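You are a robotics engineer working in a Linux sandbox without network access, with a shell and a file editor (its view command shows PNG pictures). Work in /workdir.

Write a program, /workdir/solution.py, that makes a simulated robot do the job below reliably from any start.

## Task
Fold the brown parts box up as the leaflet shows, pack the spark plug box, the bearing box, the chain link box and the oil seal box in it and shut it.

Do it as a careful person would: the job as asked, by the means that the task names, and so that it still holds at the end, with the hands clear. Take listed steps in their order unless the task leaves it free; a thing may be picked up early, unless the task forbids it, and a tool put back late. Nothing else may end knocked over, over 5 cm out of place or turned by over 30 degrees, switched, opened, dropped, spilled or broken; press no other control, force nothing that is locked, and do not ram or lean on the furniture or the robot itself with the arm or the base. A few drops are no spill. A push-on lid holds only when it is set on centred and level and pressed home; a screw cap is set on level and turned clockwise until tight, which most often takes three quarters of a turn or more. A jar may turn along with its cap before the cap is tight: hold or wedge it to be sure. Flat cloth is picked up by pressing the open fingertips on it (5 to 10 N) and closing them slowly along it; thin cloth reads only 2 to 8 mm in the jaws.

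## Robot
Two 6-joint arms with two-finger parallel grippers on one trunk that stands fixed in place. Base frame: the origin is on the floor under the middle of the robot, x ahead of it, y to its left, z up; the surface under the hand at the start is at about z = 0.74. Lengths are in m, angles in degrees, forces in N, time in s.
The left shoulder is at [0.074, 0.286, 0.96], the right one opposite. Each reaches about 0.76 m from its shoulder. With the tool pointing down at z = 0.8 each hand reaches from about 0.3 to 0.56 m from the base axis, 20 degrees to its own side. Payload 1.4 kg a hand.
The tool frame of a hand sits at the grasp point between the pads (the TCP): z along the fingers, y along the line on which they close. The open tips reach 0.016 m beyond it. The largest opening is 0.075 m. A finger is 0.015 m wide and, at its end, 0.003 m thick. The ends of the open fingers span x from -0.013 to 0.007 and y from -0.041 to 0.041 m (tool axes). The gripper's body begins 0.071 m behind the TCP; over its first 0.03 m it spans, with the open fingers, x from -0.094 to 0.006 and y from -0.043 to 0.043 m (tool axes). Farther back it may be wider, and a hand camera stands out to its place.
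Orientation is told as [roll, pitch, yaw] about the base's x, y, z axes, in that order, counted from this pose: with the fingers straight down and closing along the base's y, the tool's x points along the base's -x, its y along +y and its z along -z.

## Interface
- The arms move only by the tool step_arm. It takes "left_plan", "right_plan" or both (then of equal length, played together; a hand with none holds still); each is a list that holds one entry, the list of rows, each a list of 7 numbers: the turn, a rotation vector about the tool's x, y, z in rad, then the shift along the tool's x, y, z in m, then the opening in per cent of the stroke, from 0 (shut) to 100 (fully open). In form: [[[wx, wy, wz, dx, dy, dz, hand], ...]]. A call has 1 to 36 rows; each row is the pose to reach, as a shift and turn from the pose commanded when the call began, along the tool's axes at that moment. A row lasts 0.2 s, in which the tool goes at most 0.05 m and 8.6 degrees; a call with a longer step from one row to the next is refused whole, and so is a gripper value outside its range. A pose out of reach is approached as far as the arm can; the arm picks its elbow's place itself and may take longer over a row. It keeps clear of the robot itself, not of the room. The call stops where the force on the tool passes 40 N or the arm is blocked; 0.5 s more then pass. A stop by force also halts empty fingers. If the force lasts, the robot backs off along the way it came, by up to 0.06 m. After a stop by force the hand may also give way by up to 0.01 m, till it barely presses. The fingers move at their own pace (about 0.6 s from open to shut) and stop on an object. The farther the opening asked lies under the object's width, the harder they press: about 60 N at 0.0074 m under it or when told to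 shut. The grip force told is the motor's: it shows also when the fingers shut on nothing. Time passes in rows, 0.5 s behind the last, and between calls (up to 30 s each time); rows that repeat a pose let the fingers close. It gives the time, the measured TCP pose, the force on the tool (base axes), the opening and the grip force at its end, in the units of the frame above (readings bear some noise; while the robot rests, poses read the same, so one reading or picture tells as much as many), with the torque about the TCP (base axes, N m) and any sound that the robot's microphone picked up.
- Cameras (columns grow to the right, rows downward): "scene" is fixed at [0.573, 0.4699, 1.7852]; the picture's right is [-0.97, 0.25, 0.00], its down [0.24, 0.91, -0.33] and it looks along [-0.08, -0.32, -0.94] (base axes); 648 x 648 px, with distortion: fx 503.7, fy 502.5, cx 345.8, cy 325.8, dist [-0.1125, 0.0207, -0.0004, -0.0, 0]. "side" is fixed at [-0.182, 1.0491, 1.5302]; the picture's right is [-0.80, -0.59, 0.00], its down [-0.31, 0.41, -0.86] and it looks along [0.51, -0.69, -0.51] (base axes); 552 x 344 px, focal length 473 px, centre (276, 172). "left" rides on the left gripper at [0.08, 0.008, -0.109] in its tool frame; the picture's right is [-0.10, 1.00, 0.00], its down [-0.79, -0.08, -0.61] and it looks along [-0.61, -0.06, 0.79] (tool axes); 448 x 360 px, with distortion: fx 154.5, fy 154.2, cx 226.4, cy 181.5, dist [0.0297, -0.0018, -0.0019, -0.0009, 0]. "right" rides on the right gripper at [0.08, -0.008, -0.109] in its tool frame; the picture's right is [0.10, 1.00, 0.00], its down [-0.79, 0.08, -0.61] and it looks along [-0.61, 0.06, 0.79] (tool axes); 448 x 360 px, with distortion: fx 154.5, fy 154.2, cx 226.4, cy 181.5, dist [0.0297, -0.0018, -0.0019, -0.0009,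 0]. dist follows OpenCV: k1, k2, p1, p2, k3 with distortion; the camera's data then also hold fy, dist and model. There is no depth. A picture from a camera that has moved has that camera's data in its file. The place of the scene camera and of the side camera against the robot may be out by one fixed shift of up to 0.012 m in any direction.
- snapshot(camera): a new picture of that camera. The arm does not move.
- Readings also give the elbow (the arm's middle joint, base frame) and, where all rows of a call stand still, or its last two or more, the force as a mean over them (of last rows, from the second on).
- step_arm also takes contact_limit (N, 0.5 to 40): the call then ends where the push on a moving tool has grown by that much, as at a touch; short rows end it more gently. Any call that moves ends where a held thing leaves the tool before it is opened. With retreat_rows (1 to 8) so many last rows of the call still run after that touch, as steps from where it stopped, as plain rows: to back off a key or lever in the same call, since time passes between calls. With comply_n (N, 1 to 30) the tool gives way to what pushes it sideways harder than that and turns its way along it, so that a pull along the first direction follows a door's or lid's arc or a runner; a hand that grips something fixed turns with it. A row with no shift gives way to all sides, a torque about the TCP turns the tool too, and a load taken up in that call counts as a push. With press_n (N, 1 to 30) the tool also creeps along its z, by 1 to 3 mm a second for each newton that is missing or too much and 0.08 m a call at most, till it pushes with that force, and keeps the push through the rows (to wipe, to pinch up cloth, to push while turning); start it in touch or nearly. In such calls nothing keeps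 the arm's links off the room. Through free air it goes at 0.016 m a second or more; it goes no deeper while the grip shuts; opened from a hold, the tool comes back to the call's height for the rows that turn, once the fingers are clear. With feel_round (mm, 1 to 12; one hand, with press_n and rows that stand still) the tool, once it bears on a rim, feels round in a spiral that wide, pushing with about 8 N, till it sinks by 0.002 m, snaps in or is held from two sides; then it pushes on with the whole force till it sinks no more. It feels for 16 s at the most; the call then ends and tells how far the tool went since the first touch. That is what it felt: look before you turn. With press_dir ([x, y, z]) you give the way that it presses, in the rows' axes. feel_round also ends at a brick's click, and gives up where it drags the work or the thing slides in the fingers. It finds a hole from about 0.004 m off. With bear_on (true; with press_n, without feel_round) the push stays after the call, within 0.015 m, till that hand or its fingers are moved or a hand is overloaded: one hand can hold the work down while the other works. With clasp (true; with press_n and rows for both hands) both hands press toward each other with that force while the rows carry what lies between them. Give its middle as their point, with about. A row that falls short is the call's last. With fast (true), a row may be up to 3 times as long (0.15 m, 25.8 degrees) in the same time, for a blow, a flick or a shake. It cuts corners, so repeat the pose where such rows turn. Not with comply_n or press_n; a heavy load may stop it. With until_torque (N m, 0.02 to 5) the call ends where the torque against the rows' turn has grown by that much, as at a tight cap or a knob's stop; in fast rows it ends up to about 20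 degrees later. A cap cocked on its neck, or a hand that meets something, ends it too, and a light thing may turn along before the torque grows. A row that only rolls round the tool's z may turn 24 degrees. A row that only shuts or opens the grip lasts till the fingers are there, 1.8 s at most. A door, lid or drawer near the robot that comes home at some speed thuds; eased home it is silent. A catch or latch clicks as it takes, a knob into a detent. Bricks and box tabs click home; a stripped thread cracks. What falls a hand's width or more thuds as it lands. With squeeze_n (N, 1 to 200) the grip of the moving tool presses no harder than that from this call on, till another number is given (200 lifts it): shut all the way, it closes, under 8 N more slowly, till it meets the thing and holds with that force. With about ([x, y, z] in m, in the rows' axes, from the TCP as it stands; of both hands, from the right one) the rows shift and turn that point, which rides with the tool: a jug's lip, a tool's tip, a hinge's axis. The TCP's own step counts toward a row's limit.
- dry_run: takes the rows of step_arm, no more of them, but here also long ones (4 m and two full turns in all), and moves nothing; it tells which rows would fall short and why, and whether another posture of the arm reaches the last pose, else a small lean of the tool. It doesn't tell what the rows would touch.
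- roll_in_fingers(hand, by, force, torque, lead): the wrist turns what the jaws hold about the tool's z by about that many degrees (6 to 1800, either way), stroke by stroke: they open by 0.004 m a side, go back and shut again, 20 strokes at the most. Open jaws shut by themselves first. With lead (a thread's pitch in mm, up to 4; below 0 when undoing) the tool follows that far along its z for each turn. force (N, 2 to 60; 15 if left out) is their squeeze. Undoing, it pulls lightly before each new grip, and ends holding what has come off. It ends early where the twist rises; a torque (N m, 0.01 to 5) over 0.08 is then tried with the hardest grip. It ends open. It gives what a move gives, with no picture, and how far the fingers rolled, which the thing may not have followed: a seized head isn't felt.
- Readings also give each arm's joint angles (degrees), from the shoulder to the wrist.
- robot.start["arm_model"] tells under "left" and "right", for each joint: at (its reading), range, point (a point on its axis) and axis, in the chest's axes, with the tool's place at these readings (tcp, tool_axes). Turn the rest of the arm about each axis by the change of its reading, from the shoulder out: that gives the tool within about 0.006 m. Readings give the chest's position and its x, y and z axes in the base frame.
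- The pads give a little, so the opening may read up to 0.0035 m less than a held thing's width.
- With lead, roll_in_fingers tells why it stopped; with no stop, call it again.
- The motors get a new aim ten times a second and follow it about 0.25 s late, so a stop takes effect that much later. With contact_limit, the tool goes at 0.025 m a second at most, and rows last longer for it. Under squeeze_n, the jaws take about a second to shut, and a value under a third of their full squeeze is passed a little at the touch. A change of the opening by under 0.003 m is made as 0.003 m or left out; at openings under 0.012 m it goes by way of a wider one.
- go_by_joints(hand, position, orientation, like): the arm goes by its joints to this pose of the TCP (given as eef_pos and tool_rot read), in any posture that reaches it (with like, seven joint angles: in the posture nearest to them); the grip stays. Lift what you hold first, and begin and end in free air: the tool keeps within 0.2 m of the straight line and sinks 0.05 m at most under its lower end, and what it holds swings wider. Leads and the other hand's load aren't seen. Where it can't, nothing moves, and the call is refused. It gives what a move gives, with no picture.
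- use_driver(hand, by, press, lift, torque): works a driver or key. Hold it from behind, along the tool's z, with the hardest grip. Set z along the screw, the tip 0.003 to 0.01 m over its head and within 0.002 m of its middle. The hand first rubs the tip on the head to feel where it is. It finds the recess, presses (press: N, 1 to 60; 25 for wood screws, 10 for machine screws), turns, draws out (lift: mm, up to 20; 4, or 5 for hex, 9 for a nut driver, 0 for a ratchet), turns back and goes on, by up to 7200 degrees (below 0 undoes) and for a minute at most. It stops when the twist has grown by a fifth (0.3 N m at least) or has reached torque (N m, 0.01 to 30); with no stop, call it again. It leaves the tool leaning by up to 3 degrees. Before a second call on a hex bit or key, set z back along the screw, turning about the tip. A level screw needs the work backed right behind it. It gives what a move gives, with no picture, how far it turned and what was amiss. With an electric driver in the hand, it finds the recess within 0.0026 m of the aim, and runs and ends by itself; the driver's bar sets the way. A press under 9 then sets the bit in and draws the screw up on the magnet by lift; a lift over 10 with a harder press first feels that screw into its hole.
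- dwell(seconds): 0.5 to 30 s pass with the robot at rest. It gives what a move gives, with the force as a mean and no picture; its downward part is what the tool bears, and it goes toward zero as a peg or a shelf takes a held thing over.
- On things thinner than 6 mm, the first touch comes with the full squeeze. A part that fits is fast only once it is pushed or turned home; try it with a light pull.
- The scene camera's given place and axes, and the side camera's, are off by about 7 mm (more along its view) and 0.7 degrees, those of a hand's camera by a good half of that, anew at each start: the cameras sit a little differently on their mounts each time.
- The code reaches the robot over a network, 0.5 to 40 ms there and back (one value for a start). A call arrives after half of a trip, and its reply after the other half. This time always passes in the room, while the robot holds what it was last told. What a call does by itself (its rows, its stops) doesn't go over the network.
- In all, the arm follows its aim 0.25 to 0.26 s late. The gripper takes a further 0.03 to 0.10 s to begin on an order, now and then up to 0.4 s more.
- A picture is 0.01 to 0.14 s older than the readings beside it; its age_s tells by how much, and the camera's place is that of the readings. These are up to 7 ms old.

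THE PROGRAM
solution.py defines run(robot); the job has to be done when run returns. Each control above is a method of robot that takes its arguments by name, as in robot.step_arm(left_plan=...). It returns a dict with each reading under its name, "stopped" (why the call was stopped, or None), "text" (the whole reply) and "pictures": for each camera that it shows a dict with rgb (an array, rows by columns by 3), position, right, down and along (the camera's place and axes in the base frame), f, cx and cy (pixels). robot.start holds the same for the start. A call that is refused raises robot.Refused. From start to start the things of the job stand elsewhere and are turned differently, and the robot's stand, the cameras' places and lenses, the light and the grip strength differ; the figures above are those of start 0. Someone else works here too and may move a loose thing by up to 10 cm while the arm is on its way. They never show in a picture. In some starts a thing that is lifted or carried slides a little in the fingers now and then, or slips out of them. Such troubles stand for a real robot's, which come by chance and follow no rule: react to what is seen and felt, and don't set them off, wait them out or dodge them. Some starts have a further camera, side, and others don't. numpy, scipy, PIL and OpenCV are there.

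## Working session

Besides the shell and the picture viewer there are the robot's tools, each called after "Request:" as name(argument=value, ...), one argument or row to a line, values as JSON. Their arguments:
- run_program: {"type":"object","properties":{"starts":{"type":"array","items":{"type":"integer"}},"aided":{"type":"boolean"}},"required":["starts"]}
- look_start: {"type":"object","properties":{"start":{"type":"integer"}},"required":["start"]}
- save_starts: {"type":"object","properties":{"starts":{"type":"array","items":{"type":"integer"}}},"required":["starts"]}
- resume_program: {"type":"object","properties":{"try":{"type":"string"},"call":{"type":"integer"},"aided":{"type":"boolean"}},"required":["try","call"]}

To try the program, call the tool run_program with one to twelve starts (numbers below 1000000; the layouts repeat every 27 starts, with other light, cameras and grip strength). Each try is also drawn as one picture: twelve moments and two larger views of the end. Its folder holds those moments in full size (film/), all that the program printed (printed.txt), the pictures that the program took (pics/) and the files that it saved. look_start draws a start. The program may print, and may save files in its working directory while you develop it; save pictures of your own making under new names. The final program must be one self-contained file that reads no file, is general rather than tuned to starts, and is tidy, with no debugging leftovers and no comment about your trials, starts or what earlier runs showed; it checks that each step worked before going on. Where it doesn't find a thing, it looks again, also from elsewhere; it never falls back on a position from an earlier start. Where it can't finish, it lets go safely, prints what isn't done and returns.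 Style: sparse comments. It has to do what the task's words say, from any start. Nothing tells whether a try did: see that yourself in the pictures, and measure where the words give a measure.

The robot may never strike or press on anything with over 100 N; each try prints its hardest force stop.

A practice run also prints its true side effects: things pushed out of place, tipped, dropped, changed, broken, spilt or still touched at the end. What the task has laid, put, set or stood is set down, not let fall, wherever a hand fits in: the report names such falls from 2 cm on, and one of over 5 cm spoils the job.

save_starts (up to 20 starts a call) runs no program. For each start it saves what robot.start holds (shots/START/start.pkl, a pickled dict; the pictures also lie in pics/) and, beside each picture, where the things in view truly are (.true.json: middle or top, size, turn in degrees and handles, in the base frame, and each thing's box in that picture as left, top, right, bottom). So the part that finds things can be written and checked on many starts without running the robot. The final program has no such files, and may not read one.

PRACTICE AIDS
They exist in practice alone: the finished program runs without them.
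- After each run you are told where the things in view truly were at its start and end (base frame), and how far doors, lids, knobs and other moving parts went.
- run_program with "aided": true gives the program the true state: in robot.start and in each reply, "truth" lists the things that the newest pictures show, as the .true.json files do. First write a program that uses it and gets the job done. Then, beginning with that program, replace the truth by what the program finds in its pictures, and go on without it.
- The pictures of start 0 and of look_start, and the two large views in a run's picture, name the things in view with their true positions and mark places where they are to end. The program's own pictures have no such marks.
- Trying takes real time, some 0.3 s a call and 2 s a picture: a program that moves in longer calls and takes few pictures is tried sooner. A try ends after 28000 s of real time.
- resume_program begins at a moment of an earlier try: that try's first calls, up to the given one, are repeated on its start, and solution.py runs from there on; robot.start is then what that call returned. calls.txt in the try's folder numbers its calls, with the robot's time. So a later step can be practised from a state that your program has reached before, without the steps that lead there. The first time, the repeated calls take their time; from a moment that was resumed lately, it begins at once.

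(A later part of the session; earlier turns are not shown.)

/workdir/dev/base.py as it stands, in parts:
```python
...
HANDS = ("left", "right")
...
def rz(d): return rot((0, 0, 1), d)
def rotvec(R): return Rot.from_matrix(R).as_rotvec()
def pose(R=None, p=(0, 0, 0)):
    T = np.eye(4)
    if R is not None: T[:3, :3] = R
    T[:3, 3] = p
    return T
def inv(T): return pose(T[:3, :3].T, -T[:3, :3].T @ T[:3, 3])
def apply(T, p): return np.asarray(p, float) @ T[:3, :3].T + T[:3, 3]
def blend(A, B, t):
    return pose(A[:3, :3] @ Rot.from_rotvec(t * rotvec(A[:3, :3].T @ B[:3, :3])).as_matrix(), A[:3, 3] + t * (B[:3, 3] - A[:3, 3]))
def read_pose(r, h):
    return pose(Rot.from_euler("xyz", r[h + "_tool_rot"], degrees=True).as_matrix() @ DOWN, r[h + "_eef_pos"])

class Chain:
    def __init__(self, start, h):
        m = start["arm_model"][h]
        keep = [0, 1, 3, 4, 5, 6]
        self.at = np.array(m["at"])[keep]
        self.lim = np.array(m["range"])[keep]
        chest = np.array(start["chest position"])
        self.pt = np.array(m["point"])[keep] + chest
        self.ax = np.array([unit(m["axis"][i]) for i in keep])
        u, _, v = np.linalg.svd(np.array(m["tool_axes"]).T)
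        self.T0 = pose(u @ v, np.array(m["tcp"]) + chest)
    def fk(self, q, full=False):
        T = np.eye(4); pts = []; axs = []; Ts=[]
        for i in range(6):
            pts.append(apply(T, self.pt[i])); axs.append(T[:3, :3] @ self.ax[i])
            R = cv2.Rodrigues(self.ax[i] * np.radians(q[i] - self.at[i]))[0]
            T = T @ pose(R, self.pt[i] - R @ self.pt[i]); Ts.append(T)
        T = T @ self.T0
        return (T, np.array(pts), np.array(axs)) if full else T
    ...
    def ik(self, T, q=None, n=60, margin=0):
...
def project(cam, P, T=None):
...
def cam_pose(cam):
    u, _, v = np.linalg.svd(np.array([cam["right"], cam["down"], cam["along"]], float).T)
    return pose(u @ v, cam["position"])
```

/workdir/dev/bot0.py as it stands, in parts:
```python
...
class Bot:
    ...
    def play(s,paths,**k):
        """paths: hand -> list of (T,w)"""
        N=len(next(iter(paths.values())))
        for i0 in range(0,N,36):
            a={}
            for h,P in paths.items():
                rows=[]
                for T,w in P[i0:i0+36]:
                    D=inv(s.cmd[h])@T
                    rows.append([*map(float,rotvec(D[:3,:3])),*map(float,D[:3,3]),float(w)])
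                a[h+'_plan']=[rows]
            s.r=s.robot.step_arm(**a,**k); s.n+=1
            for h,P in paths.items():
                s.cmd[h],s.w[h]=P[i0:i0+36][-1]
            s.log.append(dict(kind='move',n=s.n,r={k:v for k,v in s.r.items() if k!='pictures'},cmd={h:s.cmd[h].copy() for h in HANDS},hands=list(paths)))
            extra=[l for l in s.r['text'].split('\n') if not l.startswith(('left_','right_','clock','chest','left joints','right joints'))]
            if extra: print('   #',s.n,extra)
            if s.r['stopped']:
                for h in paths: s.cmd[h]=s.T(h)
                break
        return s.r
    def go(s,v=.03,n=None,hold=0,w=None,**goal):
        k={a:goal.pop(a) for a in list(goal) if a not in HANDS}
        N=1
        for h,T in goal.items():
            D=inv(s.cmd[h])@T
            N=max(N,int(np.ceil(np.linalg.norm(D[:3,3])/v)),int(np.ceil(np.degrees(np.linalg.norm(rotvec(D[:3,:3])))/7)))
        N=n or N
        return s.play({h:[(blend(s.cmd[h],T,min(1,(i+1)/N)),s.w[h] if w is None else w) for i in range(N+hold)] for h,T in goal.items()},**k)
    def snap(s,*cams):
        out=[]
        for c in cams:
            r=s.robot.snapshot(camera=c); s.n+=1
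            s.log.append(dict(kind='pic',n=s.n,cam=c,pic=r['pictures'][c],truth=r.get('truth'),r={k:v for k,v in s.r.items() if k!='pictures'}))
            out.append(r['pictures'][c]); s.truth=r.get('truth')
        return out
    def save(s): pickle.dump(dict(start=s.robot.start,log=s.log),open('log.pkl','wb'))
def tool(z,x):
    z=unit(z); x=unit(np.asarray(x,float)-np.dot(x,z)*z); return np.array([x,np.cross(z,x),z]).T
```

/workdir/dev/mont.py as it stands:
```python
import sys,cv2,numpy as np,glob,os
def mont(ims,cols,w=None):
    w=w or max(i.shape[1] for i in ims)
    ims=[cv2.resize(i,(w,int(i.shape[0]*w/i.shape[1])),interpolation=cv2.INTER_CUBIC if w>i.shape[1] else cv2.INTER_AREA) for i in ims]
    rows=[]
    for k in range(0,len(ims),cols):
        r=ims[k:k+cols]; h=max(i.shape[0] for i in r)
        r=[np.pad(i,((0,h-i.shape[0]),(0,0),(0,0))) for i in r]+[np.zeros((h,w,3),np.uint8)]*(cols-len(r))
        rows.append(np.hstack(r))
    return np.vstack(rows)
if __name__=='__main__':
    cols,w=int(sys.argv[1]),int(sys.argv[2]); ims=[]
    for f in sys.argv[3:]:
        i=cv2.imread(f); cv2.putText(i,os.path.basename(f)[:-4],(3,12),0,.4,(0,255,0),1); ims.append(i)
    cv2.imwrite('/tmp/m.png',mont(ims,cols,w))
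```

View /tmp/m.png

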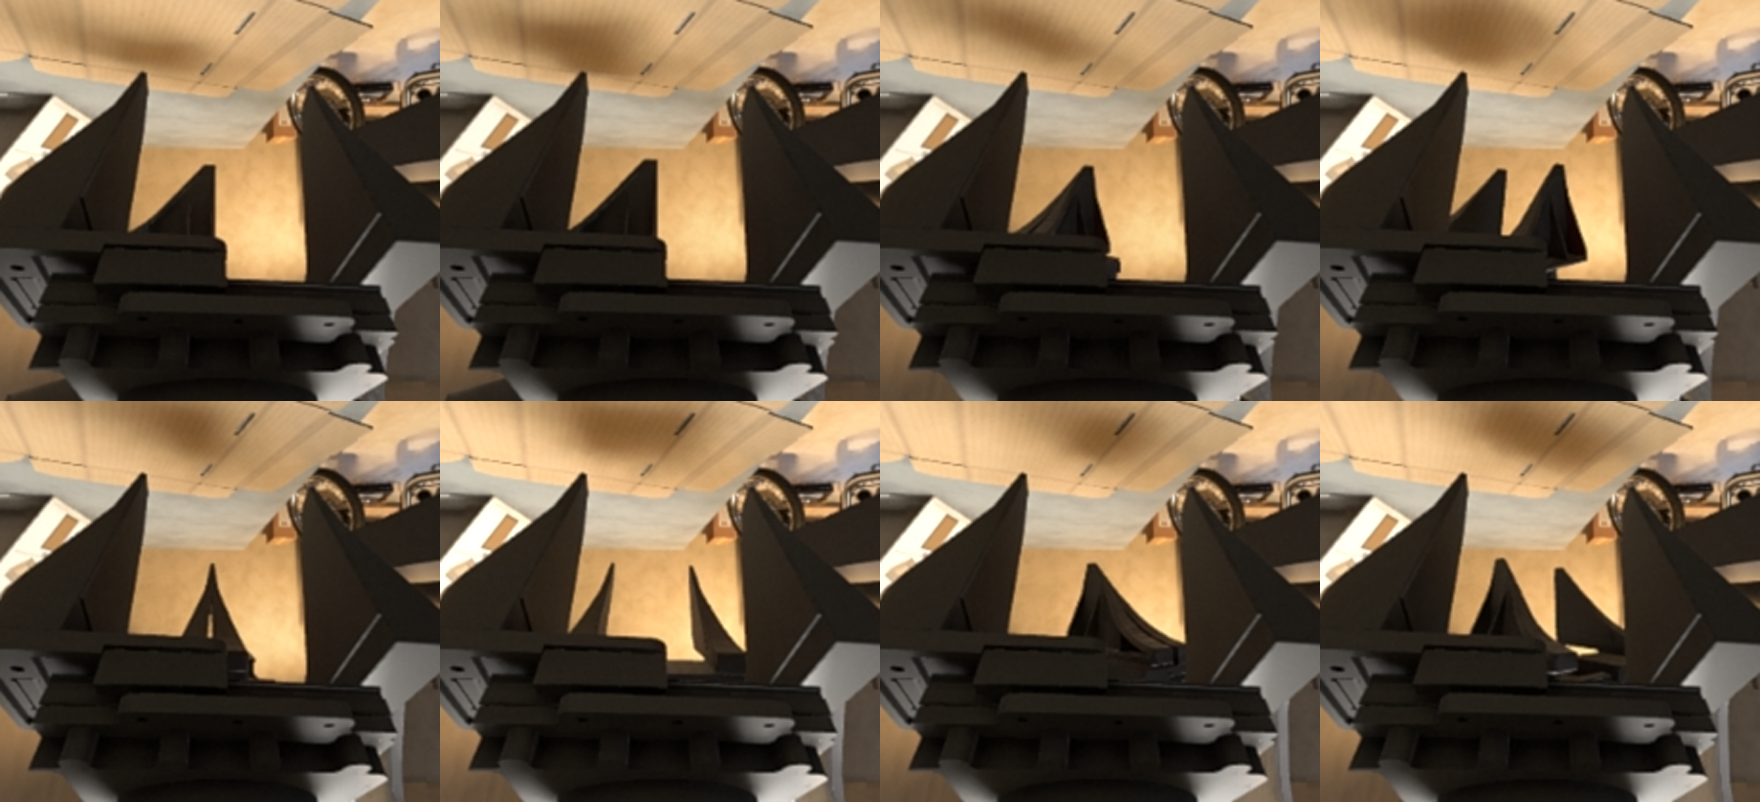

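```bash
cd /workdir/dev; cat > tmpl.py <<'E'
import json,pickle
from base import *
def truth_pose(things):
    T={t['name']:t for t in things}
    b=T['brown parts box']; a=np.radians(b['yaw'])
    loc={'back wall':(0,71.6),'front wall':(0,-71.6),'inner wall':(0,-129.4),'left back ear':(-122.8,68.2),'left front ear':(-122.8,-68.2),'right back ear':(122.8,68.2),'right front ear':(122.8,-68.2),'left side':(-96.5,0),'right side':(96.5,0),'wall top':(0,-122.7)}
    A=[(0,0)];B=[b['centre'][:2]]
    for n,l in loc.items():
        t=T.get('brown parts box '+n)
        if t and (n.endswith('side') or n in('back wall','front wall') or all(abs(x.get('now',0))<1 for x in things)): A.append(np.array(l)/1000);B.append(t['pivot'][:2])
    A=np.array(A,float);B=np.array(B);a0,b0=A.mean(0),B.mean(0)
    if len(A)>2:
        H=(A-a0).T@(B-b0); a=np.arctan2(H[0,1]-H[1,0],H[0,0]+H[1,1])
    R=rz(np.degrees(a)); return pose(R,np.r_[b0-R[:2,:2]@a0,.74])
if __name__=='__main__':
    S=2.4
    xs=np.arange(-170,170,1/S); ys=np.arange(320,-200,-1/S)
    G=np.stack([*np.meshgrid(xs,ys),np.full((len(ys),len(xs)),2.8)],-1)/1000
    ims=[]
    for s in range(40):
        d=pickle.load(open(f'../shots/{s}/start.pkl','rb')); c=d['pictures']['scene']
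        B=truth_pose(json.load(open(f'../shots/{s}/pics/000_scene.true.json'))['things'])
        uv=project(c,apply(B,G)).astype('f4')
        ims.append(cv2.remap(c['rgb'],uv[...,0],uv[...,1],cv2.INTER_CUBIC).astype('f4'))
    def feat(i): return cv2.GaussianBlur(np.clip((i[...,0]-i[...,2])/(i.sum(-1)+30),0.04,.18),(0,0),3)
    ref=np.median([feat(i) for i in ims],0)
    for it in range(2):
        out=[];Ws=[]
        for i in ims:
            W=np.eye(2,3,dtype='f4')
            try: cc,W=cv2.findTransformECC(ref.astype('f4'),feat(i),W,cv2.MOTION_AFFINE,(3,40,1e-4),None,1)
            except Exception: continue
            if cc>.85: out.append(cv2.warpAffine(i,W,i.shape[1::-1],flags=cv2.WARP_INVERSE_MAP|cv2.INTER_LINEAR)); Ws.append(W)
        ref=np.median([feat(i) for i in out],0); print(len(out),np.mean(Ws,0))
    m=np.median([o/np.median(o[300:900,300:500],axis=(0,1))*np.array([200,160,110]) for o in out],0)
    m=np.clip(m+1.5*(m-cv2.GaussianBlur(m,(0,0),4)),0,255).astype('u1')[...,::-1].copy()
    for x in range(-160,170,20):
        u=int((x+170)*S); cv2.line(m,(u,0),(u,12),(255,255,255)); cv2.putText(m,str(x),(u-14,24),0,.35,(255,255,255))
    for y in range(-180,320,20):
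        v=int((320-y)*S); cv2.line(m,(0,v),(12,v),(255,255,255)); cv2.putText(m,str(y),(14,v+4),0,.35,(255,255,255))
    cv2.imwrite('/tmp/m.png',m)
E
python3 tmpl.py
```

```text
29 [[ 1.0129  0.005  -2.8292]
 [-0.0059  1.0003 -2.6599]]
30 [[ 1.0113  0.005  -3.5611]
 [-0.0069  0.9995 -2.5087]]
```

View /tmp/m.png

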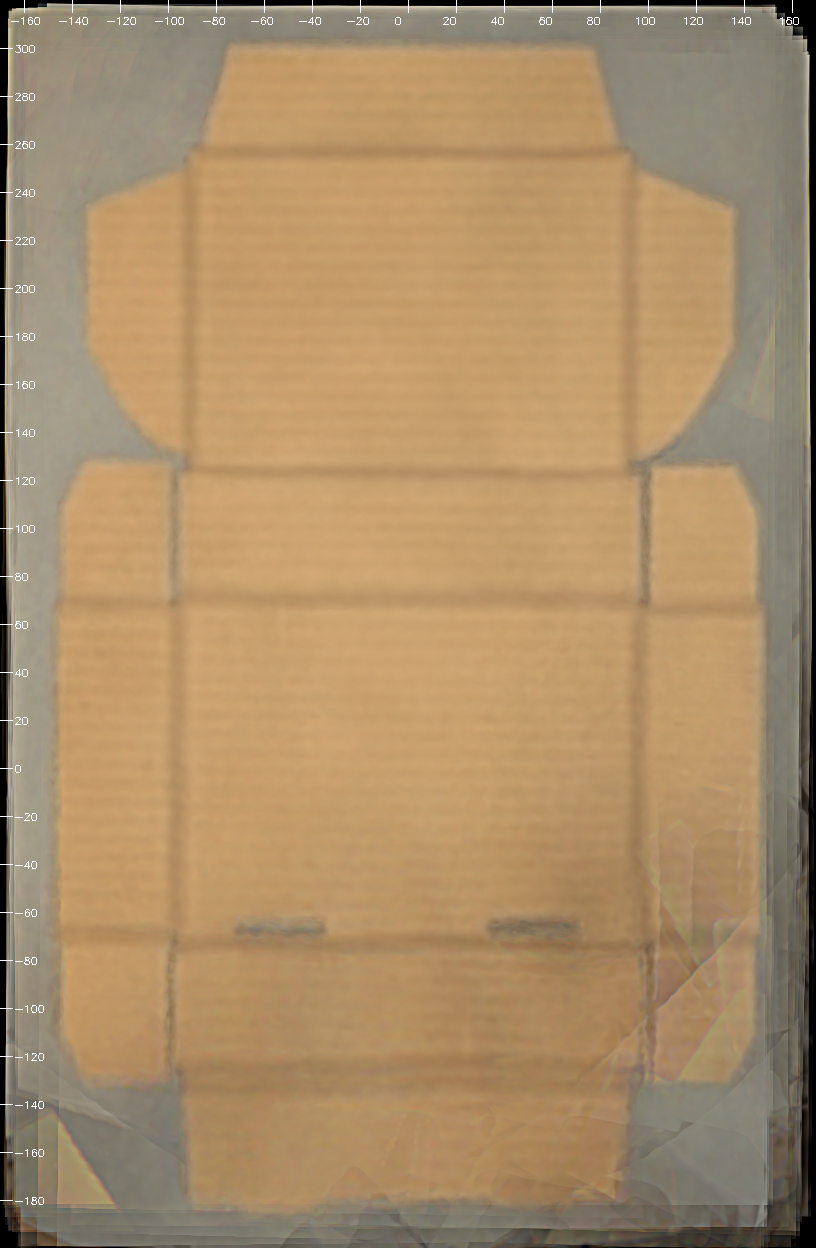

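```bash
cd /workdir/dev; cat > flatfit.py <<'E'
from base import *
from scipy.ndimage import map_coordinates
from scipy.optimize import least_squares
HALF=[(0,301),(77,301),(87,257),(92.5,255),(93,250),(135,234),(135,177),(121,152),(106,134),(96,128),None,(100,127.5),(136,127.5),(146,110),(146,68),(148,68),(148,-68),(145,-68),(145,-112),(135,-129),(100,-129),None,(92,-131),(90,-180),(70,-180),None,(68,-184),(38,-184),None,(34,-180),(0,-180),None,(71,-63),(34,-63),None,(34,-69),(71,-69)]
HALF=HALF[:-5]+[(34,-63),(71,-63),None,(71,-69),(34,-69)][::-1]
def flat_edges(step=5):
    P=[];N=[]
    for a,b in zip(HALF,HALF[1:]):
        if a is None or b is None: continue
        a,b=np.array(a,float),np.array(b,float); L=np.linalg.norm(b-a)
        if L<8: continue
        t=(b-a)/L; n=np.array([-t[1],t[0]])
        for s in np.linspace(3,L-3,max(2,int(L/step))):
            for m in (1,-1):
                P.append([(a+s*t)[0]*m,(a+s*t)[1],2.5]); N.append([n[0]*m,n[1],0])
    return np.array(P)/1000,np.array(N)
FP,FN=flat_edges()
def brown(rgb):
    f=rgb.astype('f4'); return (f[...,0]-f[...,2])/(f.sum(-1)+30)
def delta(x): return pose(cv2.Rodrigues(np.array(x[:3],float))[0],x[3:])
def fit_flat(cam,C,ranges=(25,14,7,4,3)):
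    """C: camera pose in box frame"""
    F=cv2.GaussianBlur(brown(cam['rgb']),(0,0),.7); V=cam['rgb'].mean(-1); H,W=F.shape
    dark=cv2.dilate(cv2.morphologyEx((V<60).astype('u1'),cv2.MORPH_OPEN,np.ones((5,5))),np.ones((5,5)))
    for rg in ranges:
        uv=project(cam,FP,C); t=np.cross(FN,[0,0,1]); d=project(cam,FP+t*1e-3,C)-uv; d/=np.linalg.norm(d,axis=1)[:,None]+1e-9
        n=np.c_[-d[:,1],d[:,0]]; n*=np.sign(((project(cam,FP+FN*1e-3,C)-uv)*n).sum(1))[:,None]
        ok=(((FP-C[:3,3])@C[:3,2])>.03)&(uv[:,0]>3)&(uv[:,0]<W-4)&(uv[:,1]>3)&(uv[:,1]<H-4)
        s=np.arange(-rg-1,rg+1.1,.5); X=uv[:,None]+s[None,:,None]*n[:,None]
        prof=map_coordinates(F,[X[...,1],X[...,0]],order=1,mode='nearest'); D=map_coordinates(dark,[X[...,1],X[...,0]],order=0,mode='nearest')
        g=(prof[:,:-4]-prof[:,4:])*(D[:,2:-2]==0); k=g.argmax(1); i=np.arange(len(k)); ok&=(g[i,k]>.025)&(k>0)&(k<g.shape[1]-1)
        k=np.clip(k,1,g.shape[1]-2); off=s[2:-2][k]+.25*(g[i,k+1]-g[i,k-1])/(2*g[i,k]-g[i,k-1]-g[i,k+1]+1e-9)
        tgt=(uv+off[:,None]*n)[ok]; nn=n[ok]; P=FP[ok]
        if ok.sum()<12: return C,0,9
        f=lambda x: np.r_[((project(cam,P,C@delta(x))-tgt)*nn).sum(1),x[:3]*10,x[3:]*50]
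        r=least_squares(f,np.zeros(6),loss='cauchy',f_scale=max(.5,rg/5)); C=C@delta(r.x)
    e=np.abs(r.fun[:-6]); return C,int((e<1).sum()),float(np.median(e))
E
cat > /tmp/t.py <<'E'
import sys,pickle; sys.path.insert(0,'/workdir/dev')
from flatfit import *
from tmpl import truth_pose
from mont import mont
L=pickle.load(open('/workdir/runs/004_start0/log.pkl','rb'))
B=truth_pose(L['start']['truth']); ch=Chain(L['start'],'left')
S=3; xs=np.arange(-10,160,1/S); ys=np.arange(310,-195,-1/S); G=np.stack([*np.meshgrid(xs,ys),np.full((len(ys),len(xs)),2.5)],-1)/1000
acc=[];out=[]
for e in L['log']:
    if e['kind']=='move' and e['hands']==['left']:
        q=np.array(e['r']['left_joint angles'])[[0,1,3,4,5,6]]; qc,_=ch.ik(e['cmd']['left'],q); last=(q,qc)
    if e['kind']=='pic' and e['cam']=='left':
        c=e['pic']; C0=inv(B)@cam_pose(c); C,n,m=fit_flat(c,C0)
        M=read_pose(e['r'],'left'); Tt=B@C@inv(cam_pose(c))@M
        print(e['n'],n,round(m,2),'dp',np.round((Tt[:3,3]-M[:3,3])*1000,1),'dr',np.round(np.degrees(rotvec(Tt[:3,:3]@M[:3,:3].T)),1),'q',q.round(),'q-qc',(q-qc).round(1), 'fk',np.round((ch.fk(q)[:3,3]-M[:3,3])*1000,1))
        out.append((q,qc,M,Tt,n,m))
        if m<.5 and n>100:
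          for sg in (1,-1):
            g=G*[sg,1,1]; uv=project(c,g,C).astype('f4'); im=cv2.remap(c['rgb'],uv[...,0],uv[...,1],cv2.INTER_CUBIC).astype('f4')
            w=(np.abs(g[...,2]-C[2,3])/np.linalg.norm(g-C[:3,3],axis=-1)**2)**4*(cv2.erode((im.mean(-1)>65).astype('u1'),np.ones((9,9))))
            acc.append((im*w[...,None],w))
pickle.dump(out,open('/tmp/cal0.pkl','wb'))
m=(sum(a for a,w in acc)/(sum(w for a,w in acc)[...,None]+1e-9)).clip(0,255).astype('u1')[...,::-1].copy()
for a,b in zip(HALF,HALF[1:]):
    if a and b: cv2.line(m,(int((a[0]+10)*S),int((310-a[1])*S)),(int((b[0]+10)*S),int((310-b[1])*S)),(0,0,255),1)
cv2.imwrite('/tmp/m.png',np.hstack([m[:757],m[757:1514]]))
E
python3 /tmp/t.py
```

```text
21 220 0.21 dp [ 0.8 -6.5 -4.2] dr [1.4 1.  0.5] q [ 16.  10. 116.  44.  65. -14.] q-qc [ 0.2  0.2  0.   0.9  0.9 -1.3] fk [-0.2  0.  -0.5]
23 178 0.27 dp [ 7.3  3.4 -6.7] dr [0.7 1.2 0.4] q [ 33.   8. 126.  25. 116.  31.] q-qc [ 0.1 -0.3  0.4  0.4 -1.6 -1.2] fk [ 0.1 -0.1 -0.3]
25 182 0.25 dp [ 0.9 -4.2 -4.3] dr [1.4 0.7 1.1] q [ 26.  38.  82.  72.  70. -47.] q-qc [-0.1 -0.3  0.6 -2.   0.6  1.6] fk [-0.2  0.2 -0.5]
27 131 0.22 dp [ 6.9  2.4 -5.7] dr [1.1 1.6 0.4] q [ 29.  55.  51.  64. 113.  -3.] q-qc [ 0.  -1.1  1.9 -1.8 -1.5 -1.2] fk [-0.1  0.1 -0.6]
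29 157 0.2 dp [ 1.  -0.9 -9.9] dr [0.6 1.2 0.5] q [20. 49. 67. 57. 73. -1.] q-qc [ 0.2  0.3  0.1  0.4  1.1 -0.2] fk [ 0.   0.3 -0.2]
31 102 0.36 dp [ 6.5  6.7 14.3] dr [0.3 6.7 0.5] q [ 41.  29. 115.  37. 116. -60.] q-qc [-0.1  0.3 -0.   1.3 -1.2  1.2] fk [ 0.3 -0.2 -0.2]
33 149 0.26 dp [ 2.9 -2.1 -9.3] dr [ 1.   1.3 -0.1] q [ 30.  48.  73.  41.  75. -36.] q-qc [-0.2  0.  -0.   0.7  1.1 -1.3] fk [-0.6  0.  -0.7]
35 139 0.19 dp [ 2.1 -2.  -9.2] dr [0.6 1.2 0.2] q [ 26.  46.  66.  59.  63. -33.] q-qc [-0.  -0.3  1.4 -2.3  1.2 -0.5] fk [-0.2 -0.2 -0.3]
37 168 0.37 dp [ 4.8  5.1 -9.7] dr [0.9 0.7 0.7] q [ 42.  65.  49.  72. 126. -51.] q-qc [-0.  -0.3  0.1  0.2 -1.   0.7] fk [-0.1 -0.1 -0.5]
39 136 0.44 dp [  1.3   3.1 -10.8] dr [1.1 0.7 1.1] q [ 46.  28. 113.  43. 108. -59.] q-qc [0.  0.5 0.1 0.5 0.6 0.6] fk [-0.4  0.4 -0.3]
41 153 0.28 dp [ 4.1  3.1 -6.9] dr [0.7 0.5 0.5] q [ 33.  34.  99.  55. 110.  21.] q-qc [-0.  -0.1  0.1 -0.6 -0.1 -1.4] fk [-0.3  0.4 -0.4]
43 174 0.26 dp [  7.4   4.6 -10.3] dr [0.7 1.1 0.4] q [ 44.  43.  79.  45. 110. -21.] q-qc [-0.1 -0.6  0.5  0.7  0.4  1.7] fk [0.6 0.3 0.4]
45 204 0.23 dp [ 6.2 -0.8 -9.6] dr [1.  1.2 0.6] q [ 24.  15. 118.  23.  83.  27.] q-qc [ 0.1  0.3 -0.2  0.7  0.5 -0.8] fk [ 0.   0.1 -0.1]
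47 228 0.29 dp [ 3.5 -2.2 -7.3] dr [0.7 0.5 0.8] q [16. 37. 82. 61. 79. 12.] q-qc [ 0.  -0.7  0.9 -2.8  0.3  1. ] fk [-0. -0.  0.]
49 100 0.21 dp [ 3.3  3.  -6. ] dr [0.4 1.4 0.5] q [19. 37. 87. 50. 96. 32.] q-qc [-0.2 -0.2 -0.3  1.  -1.2 -1.4] fk [-0.1 -0.1 -0. ]
51 193 0.23 dp [ 9.   6.4 -7. ] dr [0.7 0.6 0.4] q [ 48.  33.  92.  58. 120.  64.] q-qc [-0.4 -0.2  0.1 -1.7 -1.6 -2.1] fk [ 0.2 -0.  -0. ]
53 180 0.2 dp [ 5.9  0.8 -8. ] dr [0.9 1.3 1.2] q [ 16.  31. 102.  26.  80.  19.] q-qc [-0.  -0.3  0.4  0.2  2.   1.4] fk [0.4 0.  0. ]
55 173 0.15 dp [ 11.2   0.9 -10. ] dr [0.7 1.1 0.1] q [ 48.  38.  80.  35. 115.   7.] q-qc [-0.1 -0.7  0.7 -1.3 -1.8  0.9] fk [ 0.1 -0.1  0.1]
57 202 0.33 dp [ 2.6  1.1 -8.2] dr [1.3 0.6 0.8] q [ 20.  31. 100.  48.  80.  37.] q-qc [ 0.2  0.4 -0.1 -0.4  1.4 -0.4] fk [-0.2  0.1 -0.4]
59 145 0.46 dp [  5.2   6.6 -10.6] dr [-0.2  0.3  1.1] q [ 45.  41.  77.  73. 110.  12.] q-qc [-0.1 -0.1  0.  -0.8 -1.3  0.9] fk [-0.1  0.  -0.3]
61 62 0.19 dp [ 39.5 -38.7  83.9] dr [ 8.9 18.1  5.1] q [ 21.  60.  51.  75. 110.  25.] q-qc [-0.  -0.5  0.7 -1.3  0.6 -1. ] fk [-0.1  0.4 -0.4]
63 170 0.26 dp [ 1.1 -4.2 -9.1] dr [0.9 1.8 0.3] q [ 25.  26. 111.  16.  69. -63.] q-qc [0.1 0.2 0.1 0.4 1.2 1.7] fk [ 0.1 -0.2 -0.3]
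65 191 0.17 dp [ 7.4  2.9 -8.6] dr [0.7 0.8 0.4] q [ 34.  33.  83.  52. 102.  10.] q-qc [-0.2 -0.2  0.3 -1.6 -0.8 -1.7] fk [-0.2  0.5 -0.6]
67 181 0.3 dp [ 3.5  4.7 -9.2] dr [0.6 0.7 1. ] q [ 39.  44.  82.  66. 123. -46.] q-qc [ 0.   0.3 -0.6  1.  -1.   1.5] fk [ 0.1 -0.1 -0.1]
69 149 0.3 dp [ 1.5  2.3 -6.7] dr [0.7 0.3 0.7] q [ 29.  60.  53.  87. 107. -12.] q-qc [ 17.2   6.3 -14.9  11.9  27.7 -42.1] fk [ 0.2  0.5 -0.4]
71 103 0.26 dp [-2.6  1.1 -5. ] dr [2.  0.9 1.4] q [ 40.  10. 131.  41.  97. -86.] q-qc [ -0.5 -23.3  32.3  -1.    7.2 -64.3] fk [ 0.1  0.3 -0.3]
73 168 0.27 dp [-3.1 -5.3 -2.9] dr [1.6 1.  0.6] q [ 24.   6. 123.  50.  75. -80.] q-qc [-10.6  -4.4  -2.7  34.1  -9.1 -78.3] fk [-0.1  0.3 -0.6]
75 223 0.28 dp [ 2.4 -1.7 -7.4] dr [1.1 0.7 0.8] q [ 35.  51.  56.  86.  83. -25.] q-qc [ 19.5   2.4  -5.3  19.8  16.1 -49. ] fk [-0.1 -0.1  0.1]
77 165 0.29 dp [-0.8 -2.2 -3.4] dr [1.6 2.2 0.8] q [ 30.  15. 118.  43. 100. -50.] q-qc [  0.5 -11.9  14.8  -4.7   4.7 -66.5] fk [ 0.2 -0.  -0.1]
79 127 0.25 dp [  2.4   4.3 -10.4] dr [1.2 1.1 0.8] q [  40.   22.  125.   20.  122. -116.] q-qc [  6.7 -26.3  45.2 -45.1  10.3 -65.9] fk [-0.2  0.1 -0.2]
```

View /tmp/m.png

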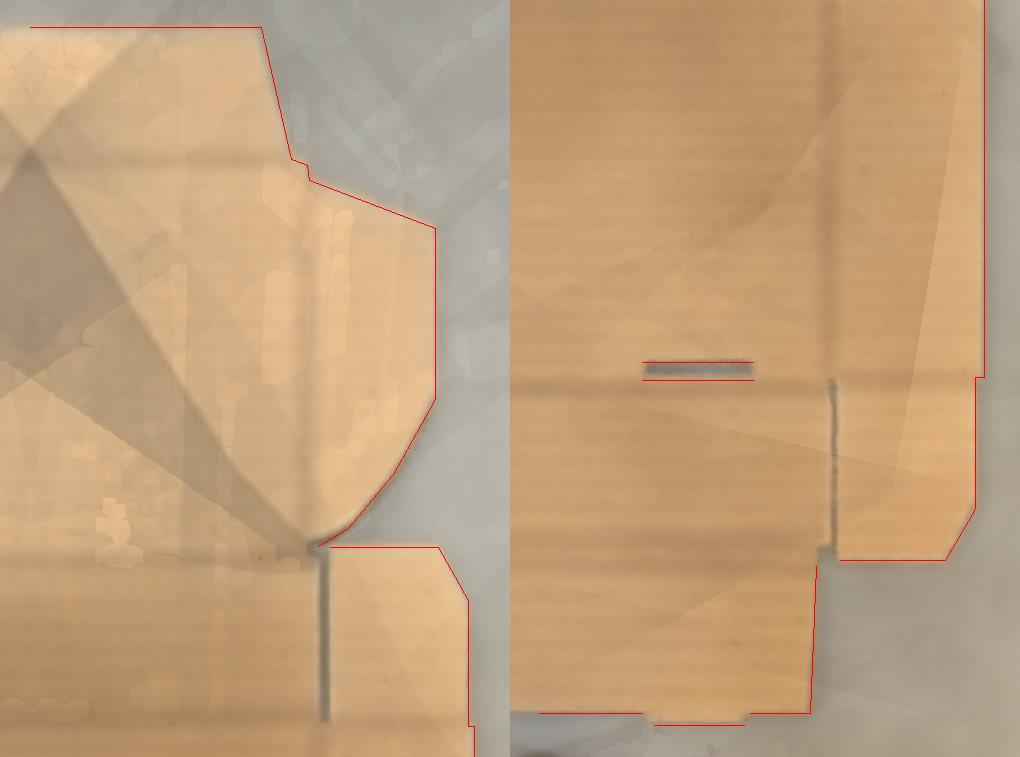

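```bash
cd /workdir/dev; sed -i 's/(71,-69),(34,-69)\]\[::-1\]/(71,-67.5),(34,-67.5)][::-1]/; s/\[(34,-63),(71,-63),None/[(34,-62.5),(71,-62.5),None/' flatfit.py; cat > exp.py <<'E'
from bot0 import *
from flatfit import *
from tmpl import truth_pose
SH={'inner wall':'in','wall top':'top','front wall':'fw','right front ear':'rfe','left front ear':'lfe','right side':'rs','left side':'ls','back wall':'bw','right back ear':'rbe','left back ear':'lbe','lid':'lid','lid flap':'flap','left lid wing':'lw','right lid wing':'rw'}
def state(truth):
    o=''
    for t in truth or []:
        if t['name']=='brown parts box': o=f"box {t['centre']} {t['yaw']} tilt {t['tilt']} "+o
        if 'now' in t and abs(t['now'])>.4: o+=f" {SH[t['name'][16:]]}={t['now']:.0f}"
    return o
class X(Bot):
    def __init__(s,robot):
        st=pickle.load(open('/workdir/shots/0/start.pkl','rb'))
        super().__init__(robot,st if 'arm_model' not in robot.start else None)
        s.B0=truth_pose(robot.start['truth']); s.B={h:s.B0 for h in HANDS}
    def locate(s,h):
        c=s.snap(h)[0]; C,n,m=fit_flat(c,inv(s.B[h])@cam_pose(c))
        s.B[h]=cam_pose(c)@inv(C); print('locate',h,n,round(m,2),'tip',s.tip(h))
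    def at(s,h,p,R,tip=(0,0,16)):
        return s.B[h]@pose(R,np.array(p)/1000-R@np.array(tip)/1000)
    def tip(s,h,tip=(0,0,16)): return np.round(apply(inv(s.B[h])@s.T(h),np.array(tip)/1000)*1000,1)
    def force(s,h): return np.round(np.array(s.r[h+'_force'])@s.B[h][:3,:3],1)
    def rep(s,tag,h,tip=(0,0,16),cams=('scene',)):
        s.snap(*cams)
        print(f'{s.n} t={s.r["clock"]}',tag,'cmd',np.round(apply(inv(s.B[h])@s.cmd[h],np.array(tip)/1000)*1000,1),'tip',s.tip(h,tip),'F',s.force(h),state(s.truth))
    def path(s,h,Ts,w=None,v=.02,**k):
        P=[];A=s.cmd[h]
        for T in Ts:
            D=inv(A)@T; N=max(1,int(np.ceil(np.linalg.norm(D[:3,3])/v)),int(np.ceil(np.degrees(np.linalg.norm(rotvec(D[:3,:3])))/7)))
            P+=[(blend(A,T,(i+1)/N),s.w[h] if w is None else w) for i in range(N)]; A=T
        return s.play({h:P},**k)
E
cat > /workdir/solution.py <<'E'
import sys
sys.path.insert(0,'/workdir/dev')
from exp import *
def run(robot):
    b=X(robot)
    Rr=tool((-.5,.1,-.87),(0,-1,0)); Rl=tool((.7,0,-.7),(0,-1,0))
    b.go(left=b.at('left',(-175,0,70),Rl),right=b.at('right',(0,0,70),Rr),w=0)
    b.locate('left'); b.locate('right')
    b.path('right',[b.at('right',(-10,0,20),Rr)]); b.rep('r','right')
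    for z in (10,5,0,-5,-10,-15):
        b.path('right',[b.at('right',(-10,0,z),Rr)]); b.rep('r','right')
    b.path('left',[b.at('left',(-168,0,20),Rl)]); b.locate('left')
    for z in (10,5,0,-4):
        b.path('left',[b.at('left',(-165,0,z),Rl)]); b.rep('l','left')
    for x in (-155,-148,-142,-138):
        b.path('left',[b.at('left',(x,0,-4),Rl)]); b.rep('l','left',cams=('left','scene'))
    for a in (5,10,20,30,45,60,75,90):
        r=42; b.path('left',[b.at('left',(-96.5-r*np.cos(np.radians(a)),0,r*np.sin(np.radians(a))),Rl)]); b.rep(f'a{a}','left',cams=('left','scene'))
    b.path('left',[b.at('left',(-170,0,60),Rl)]); b.rep('off','left',cams=('left','scene'))
    for i in range(3):
        robot.dwell(seconds=5); b.rep('wait','left')
    b.save()
E
```

```text
(no output)
```

Request:
run_program(
  starts=[0],
  aided=true,
)

```text
start 0: the program ran to its end; ended at 41 s after 72 calls; force stops 0; side effects: pk box is still touched; picture: runs/005_start0/film.png
truly, at the start (base frame, m): brown parts box middle [0.434, 0.036, 0.741], turned -108.0 degrees; spark plug box middle [0.468, -0.346, 0.76], turned 53.0 degrees; brown parts box inside top [0.436, 0.035, 0.743], turned -108.0 degrees; bearing box middle [0.519, -0.279, 0.758], turned 53.0 degrees; chain link box middle [0.375, -0.276, 0.758], turned 53.0 degrees; oil seal box middle [0.427, -0.209, 0.757], turned 53.0 degrees; brown parts box inner wall middle [0.287, 0.083, 0.741], turned to -0.0 degrees (shut 90.0, open 0.0); brown parts box wall top middle [0.314, 0.074, 0.741], turned to -0.0 degrees (shut 90.0, open 0.0); brown parts box front wall middle [0.341, 0.066, 0.741], turned to -0.0 degrees (shut 90.0, open 0.0); brown parts box right front ear middle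 [0.304, -0.051, 0.741], turned to -0.0 degrees (shut 90.0, open 0.0); brown parts box right side middle [0.397, -0.08, 0.741], turned to 0.0 degrees (shut 90.0, open 0.0); brown parts box left front ear middle [0.378, 0.182, 0.741], turned to -0.0 degrees (shut 90.0, open 0.0); order board middle [0.449, -0.276, 0.744], turned 53.0 degrees; brown parts box left side middle [0.471, 0.152, 0.741], turned to 0.0 degrees (shut 90.0, open 0.0); brown parts box back wall middle [0.527, 0.006, 0.741], turned to -0.0 degrees (shut 90.0, open 0.0); brown parts box right back ear middle [0.489, -0.11, 0.741], turned to 0.0 degrees (shut 90.0, open 0.0)
truly, at the end (base frame, m): brown parts box middle [0.437, 0.044, 0.741], turned -108.0 degrees; spark plug box middle [0.468, -0.346, 0.76], turned 53.0 degrees; brown parts box inside top [0.439, 0.044, 0.743], turned -108.0 degrees; bearing box middle [0.519, -0.279, 0.758], turned 53.0 degrees; chain link box middle [0.375, -0.276, 0.758], turned 53.0 degrees; oil seal box middle [0.427, -0.209, 0.757], turned 53.0 degrees; brown parts box front wall middle [0.345, 0.074, 0.742], turned to 0.0 degrees (shut 90.0, open 0.0); brown parts box left side middle [0.475, 0.161, 0.742], turned to 0.1 degrees (shut 90.0, open 0.0); brown parts box back wall middle [0.53, 0.015, 0.741], turned to 0.0 degrees (shut 90.0, open 0.0); brown parts box wall top middle [0.317, 0.083, 0.742], turned to -0.0 degrees (shut 90.0, open 0.0); brown parts box right side middle [0.4, -0.072, 0.742], turned to 0.0 degrees (shut 90.0, open 0.0); brown parts box left front ear middle [0.382, 0.19, 0.742], turned to 0.0 degrees (shut 90.0, open 0.0); brown parts box left back ear middle [0.567, 0.131, 0.742], turned to 0.0 degrees (shut 90.0, open 0.0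); brown parts box inner wall middle [0.29, 0.091, 0.742], turned to -0.0 degrees (shut 90.0, open 0.0); brown parts box right front ear middle [0.307, -0.042, 0.742], turned to 0.0 degrees (shut 90.0, open 0.0); brown parts box right back ear middle [0.492, -0.101, 0.742], turned to 0.0 degrees (shut 90.0, open 0.0)
truly, parts that move: brown parts box inner wall turns from 90 (shut) to 0 (open) degrees: -0 at the start, -0 to -0 on the way, -0 at the end; brown parts box wall top turns from 90 (shut) to 0 (open) degrees: -0 at the start, -0 to -0 on the way, -0 at the end; brown parts box front wall turns from 90 (shut) to 0 (open) degrees: -0 at the start, -0 to -0 on the way, 0 at the end; brown parts box right front ear turns from 90 (shut) to 0 (open) degrees: -0 at the start, -0 to -0 on the way, 0 at the end; brown parts box right side turns from 90 (shut) to 0 (open) degrees: 0 at the start, 0 to 0 on the way, 0 at the end; brown parts box left front ear turns from 90 (shut) to 0 (open) degrees: -0 at the start, -0 to -0 on the way, 0 at the end; brown parts box left side turns from 90 (shut) to 0 (open) degrees: 0 at the start, 0 to 0.1 on the way, 0.1 at the end; brown parts box back wall turns from 90 (shut) to 0 (open) degrees: -0 at the start, -0 to -0 on the way, 0 at the end
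ip [-161.7   -5.    14.5] F [ 2.6 -5.   3.3] box [0.437, 0.043, 0.741] -108.0 tilt 0 
23 t=11.6 l cmd [-165.   -0.    5.] tip [-162.2   -4.9    8.7] F [  4.9 -10.4   3.7] box [0.437, 0.043, 0.741] -108.0 tilt 0 
25 t=12.4 l cmd [-165.   -0.    0.] tip [-162.5   -4.6    3.4] F [ 3.2 -8.6  3. ] box [0.437, 0.043, 0.741] -108.0 tilt 0 
27 t=13.3 l cmd [-165.   -0.   -4.] tip [-162.    -4.1    1.1] F [  4.7 -10.6   5.3] box [0.437, 0.043, 0.741] -108.0 tilt 0 
30 t=14.1 l cmd [-155.   -0.   -4.] tip [-156.7   -4.1    1.2] F [-11.    7.2   5.4] box [0.437, 0.044, 0.741] -108.0 tilt 0 
33 t=14.8 l cmd [-148.   -0.   -4.] tip [-152.2   -4.4    0.9] F [-13.2   7.2   8.4] box [0.437, 0.044, 0.741] -108.0 tilt 0 
36 t=15.6 l cmd [-142.   -0.   -4.] tip [-147.2   -4.9    0.8] F [-12.7   6.    7. ] box [0.437, 0.044, 0.741] -108.0 tilt 0 
39 t=16.4 l cmd [-138.   -0.   -4.] tip [-143.8   -4.7    0.8] F [-13.2   6.2   6.4] box [0.437, 0.044, 0.741] -108.0 tilt 0 
42 t=17.2 a5 cmd [-138.3   -0.     3.7] tip [-144.    -4.3    2.1] F [-12.    8.8   1.9] box [0.437, 0.044, 0.741] -108.0 tilt 0 
45 t=18.0 a10 cmd [-137.9   -0.     7.3] tip [-144.3   -4.2    2.6] F [-7.6  1.5 -1.1] box [0.437, 0.044, 0.741] -108.0 tilt 0 
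48 t=18.8 a20 cmd [-136.    -0.    14.4] tip [-136.7   -3.6    9.6] F [-4.  10.6 -4. ] box [0.437, 0.044, 0.741] -108.0 tilt 0 
51 t=19.6 a30 cmd [-132.9   -0.    21. ] tip [-132.9   -3.1   16.8] F [-4.4  9.7 -4. ] box [0.437, 0.044, 0.741] -108.0 tilt 0 
54 t=20.4 a45 cmd [-126.2   -0.    29.7] tip [-125.9   -4.7   26.7] F [-4.3  9.  -3.7] box [0.437, 0.044, 0.741] -108.0 tilt 0 
57 t=21.2 a60 cmd [-117.5   -0.    36.4] tip [-116.7   -6.6   33.7] F [-5.1  9.2 -3.7] box [0.437, 0.044, 0.741] -108.0 tilt 0 
60 t=22.0 a75 cmd [-107.4    0.    40.6] tip [-106.2   -6.6   38.1] F [-3.7  9.  -3.7] box [0.437, 0.044, 0.741] -108.0 tilt 0 
63 t=22.8 a90 cmd [-96.5  -0.   42. ] tip [-95.8  -7.   39.7] F [-3.2  9.6 -3.9] box [0.437, 0.044, 0.741] -108.0 tilt 0 
66 t=24.2 off cmd [-170.   -0.   60.] tip [-168.3    5.3   62.8] F [  3.8 -10.    1.8] box [0.437, 0.044, 0.741] -108.0 tilt 0 
67 t=24.2 wait cmd [-170.   -0.   60.] tip [-168.3    5.3   62.8] F [  3.8 -10.    1.8] box [0.437, 0.044, 0.741] -108.0 tilt 0 
68 t=24.2 wait cmd [-170.   -0.   60.] tip [-168.3    5.3   62.8] F [  3.8 -10.    1.8] box [0.437, 0.044, 0.741] -108.0 tilt 0 
69 t=24.2 wait cmd [-170.   -0.   60.] tip [-168.3    5.3   62.8] F [  3.8 -10.    1.8] box [0.437, 0.044, 0.741] -108.0 tilt 0
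```

```bash
cd /workdir/runs/005_start0; head -13 printed.txt; cd pics;  python3 /workdir/dev/mont.py 3 560 004_right.png 028_left.png 034_left.png 037_left.png 043_left.png 046_left.png
```

```text
   # 1 ['left hand out of reach, approached as far as the arm can: row 12 (row 12: joint 4 at its end (1 is at the shoulder); short by 0.005 m and 1.0 degrees)']
locate left 178 0.22 tip [-170.6    5.5   70.1]
locate right 157 0.24 tip [ 8.5  9.7 59.1]
5 t=4.3 r cmd [-10.  -0.  20.] tip [-7.9 -2.7 21.8] F [ 0.5 -0.   3. ] box [0.434, 0.036, 0.741] -108.0 tilt 0 
7 t=5.1 r cmd [-10.  -0.  10.] tip [-9.6 -1.  12.2] F [ 0.8 -0.9  3.6] box [0.434, 0.036, 0.741] -108.0 tilt 0 
9 t=5.8 r cmd [-10.  -0.   5.] tip [-10.7  -1.1   8.3] F [0.5 0.7 3.5] box [0.434, 0.036, 0.741] -108.0 tilt 0 
11 t=6.6 r cmd [-10.   0.   0.] tip [-10.1  -1.5   2.4] F [0.9 0.2 2.4] box [0.434, 0.036, 0.741] -108.0 tilt 0 
13 t=7.4 r cmd [-10.   0.  -5.] tip [-10.4  -1.2  -0.6] F [ 0.8 -1.4  6.1] box [0.434, 0.037, 0.741] -108.0 tilt 0 
15 t=8.2 r cmd [-10.  -0. -10.] tip [-13.4  -0.8  -1.7] F [ 7.3 -2.2 11.1] box [0.435, 0.039, 0.741] -108.0 tilt 0 
17 t=8.9 r cmd [-10.   0. -15.] tip [-16.9  -0.5  -3. ] F [ 6.4 -0.6 15.6] box [0.437, 0.043, 0.741] -108.0 tilt 0 
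locate left 145 0.18 tip [-158.8   -6.4   25.3]
21 t=10.9 l cmd [-165.   -0.   10.] tip [-161.7   -5.    14.5] F [ 2.6 -5.   3.3] box [0.437, 0.043, 0.741] -108.0 tilt 0 
23 t=11.6 l cmd [-165.   -0.    5.] tip [-162.2   -4.9    8.7] F [  4.9 -10.4   3.7] box [0.437, 0.043, 0.741] -108.0 tilt 0 [ WARN:0@0.012] global loadsave.cpp:275 findDecoder imread_('004_right.png'): can't open/read file: check file path/integrity
[ WARN:0@0.012] global loadsave.cpp:275 findDecoder imread_('028_left.png'): can't open/read file: check file path/integrity
[ WARN:0@0.012] global loadsave.cpp:275 findDecoder imread_('034_left.png'): can't open/read file: check file path/integrity
[ WARN:0@0.012] global loadsave.cpp:275 findDecoder imread_('037_left.png'): can't open/read file: check file path/integrity
[ WARN:0@0.012] global loadsave.cpp:275 findDecoder imread_('043_left.png'): can't open/read file: check file path/integrity
[ WARN:0@0.012] global loadsave.cpp:275 findDecoder imread_('046_left.png'): can't open/read file: check file path/integrity
Traceback (most recent call last):
  File "/workdir/dev/mont.py", line 15, in <module>
    cv2.imwrite('/tmp/m.png',mont(ims,cols,w))
                             ~~~~^^^^^^^^^^^^
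  File "/workdir/dev/mont.py", line 4, in mont
    ims=[cv2.resize(i,(w,int(i.shape[0]*w/i.shape[1])),interpolation=cv2.INTER_CUBIC if w>i.shape[1] else cv2.INTER_AREA) for i in ims]
                             ^^^^^^^
AttributeError: 'NoneType' object has no attribute 'shape'
```

View /tmp/m.png

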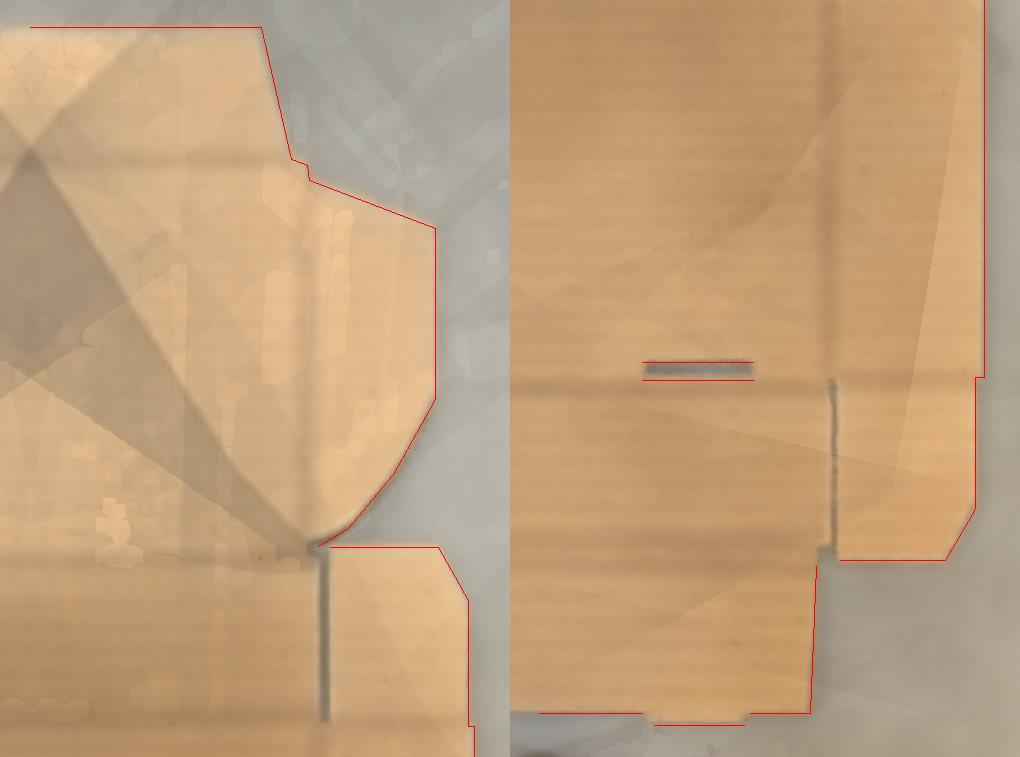

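```bash
cd /workdir/dev; cat > view.py <<'E'
import sys,glob,os,cv2
from mont import mont
# usage: view.py [run] cam n0 n1 cols width [x0 y0 x1 y1]
a=sys.argv[1:]
run=a.pop(0) if a[0][0].isdigit() else ''
d=sorted(glob.glob(f'/workdir/runs/{run}*'),key=os.path.getmtime)[-1]
cams=a[0].split(','); ims=[]
sel=None
if ',' in a[1] or a[2]=='-': sel=[int(x) for x in a[1].split(',') if x]
for f in sorted(glob.glob(d+'/pics/*.png'),key=lambda f:int(os.path.basename(f).split('_')[0])):
    n,c=os.path.basename(f)[:-4].split('_'); n=int(n)
    if c in cams and (n in sel if sel else int(a[1])<=n<=int(a[2])):
        i=cv2.imread(f)
        if len(a)>5: x0,y0,x1,y1=map(int,a[5:9]); i=i[y0:y1,x0:x1]
        w=int(a[4]); i=cv2.resize(i,(w,i.shape[0]*w//i.shape[1]),interpolation=cv2.INTER_CUBIC)
        cv2.putText(i,f'{n} {c}',(3,14),0,.5,(0,255,0),1); ims.append(i)
cv2.imwrite('/tmp/m.png',mont(ims[:24],int(a[3]))); print(d,len(ims))
E
python3 view.py left 28 46 3 520 130 80 330 230
```

```text
/workdir/runs/005_start0 6
```

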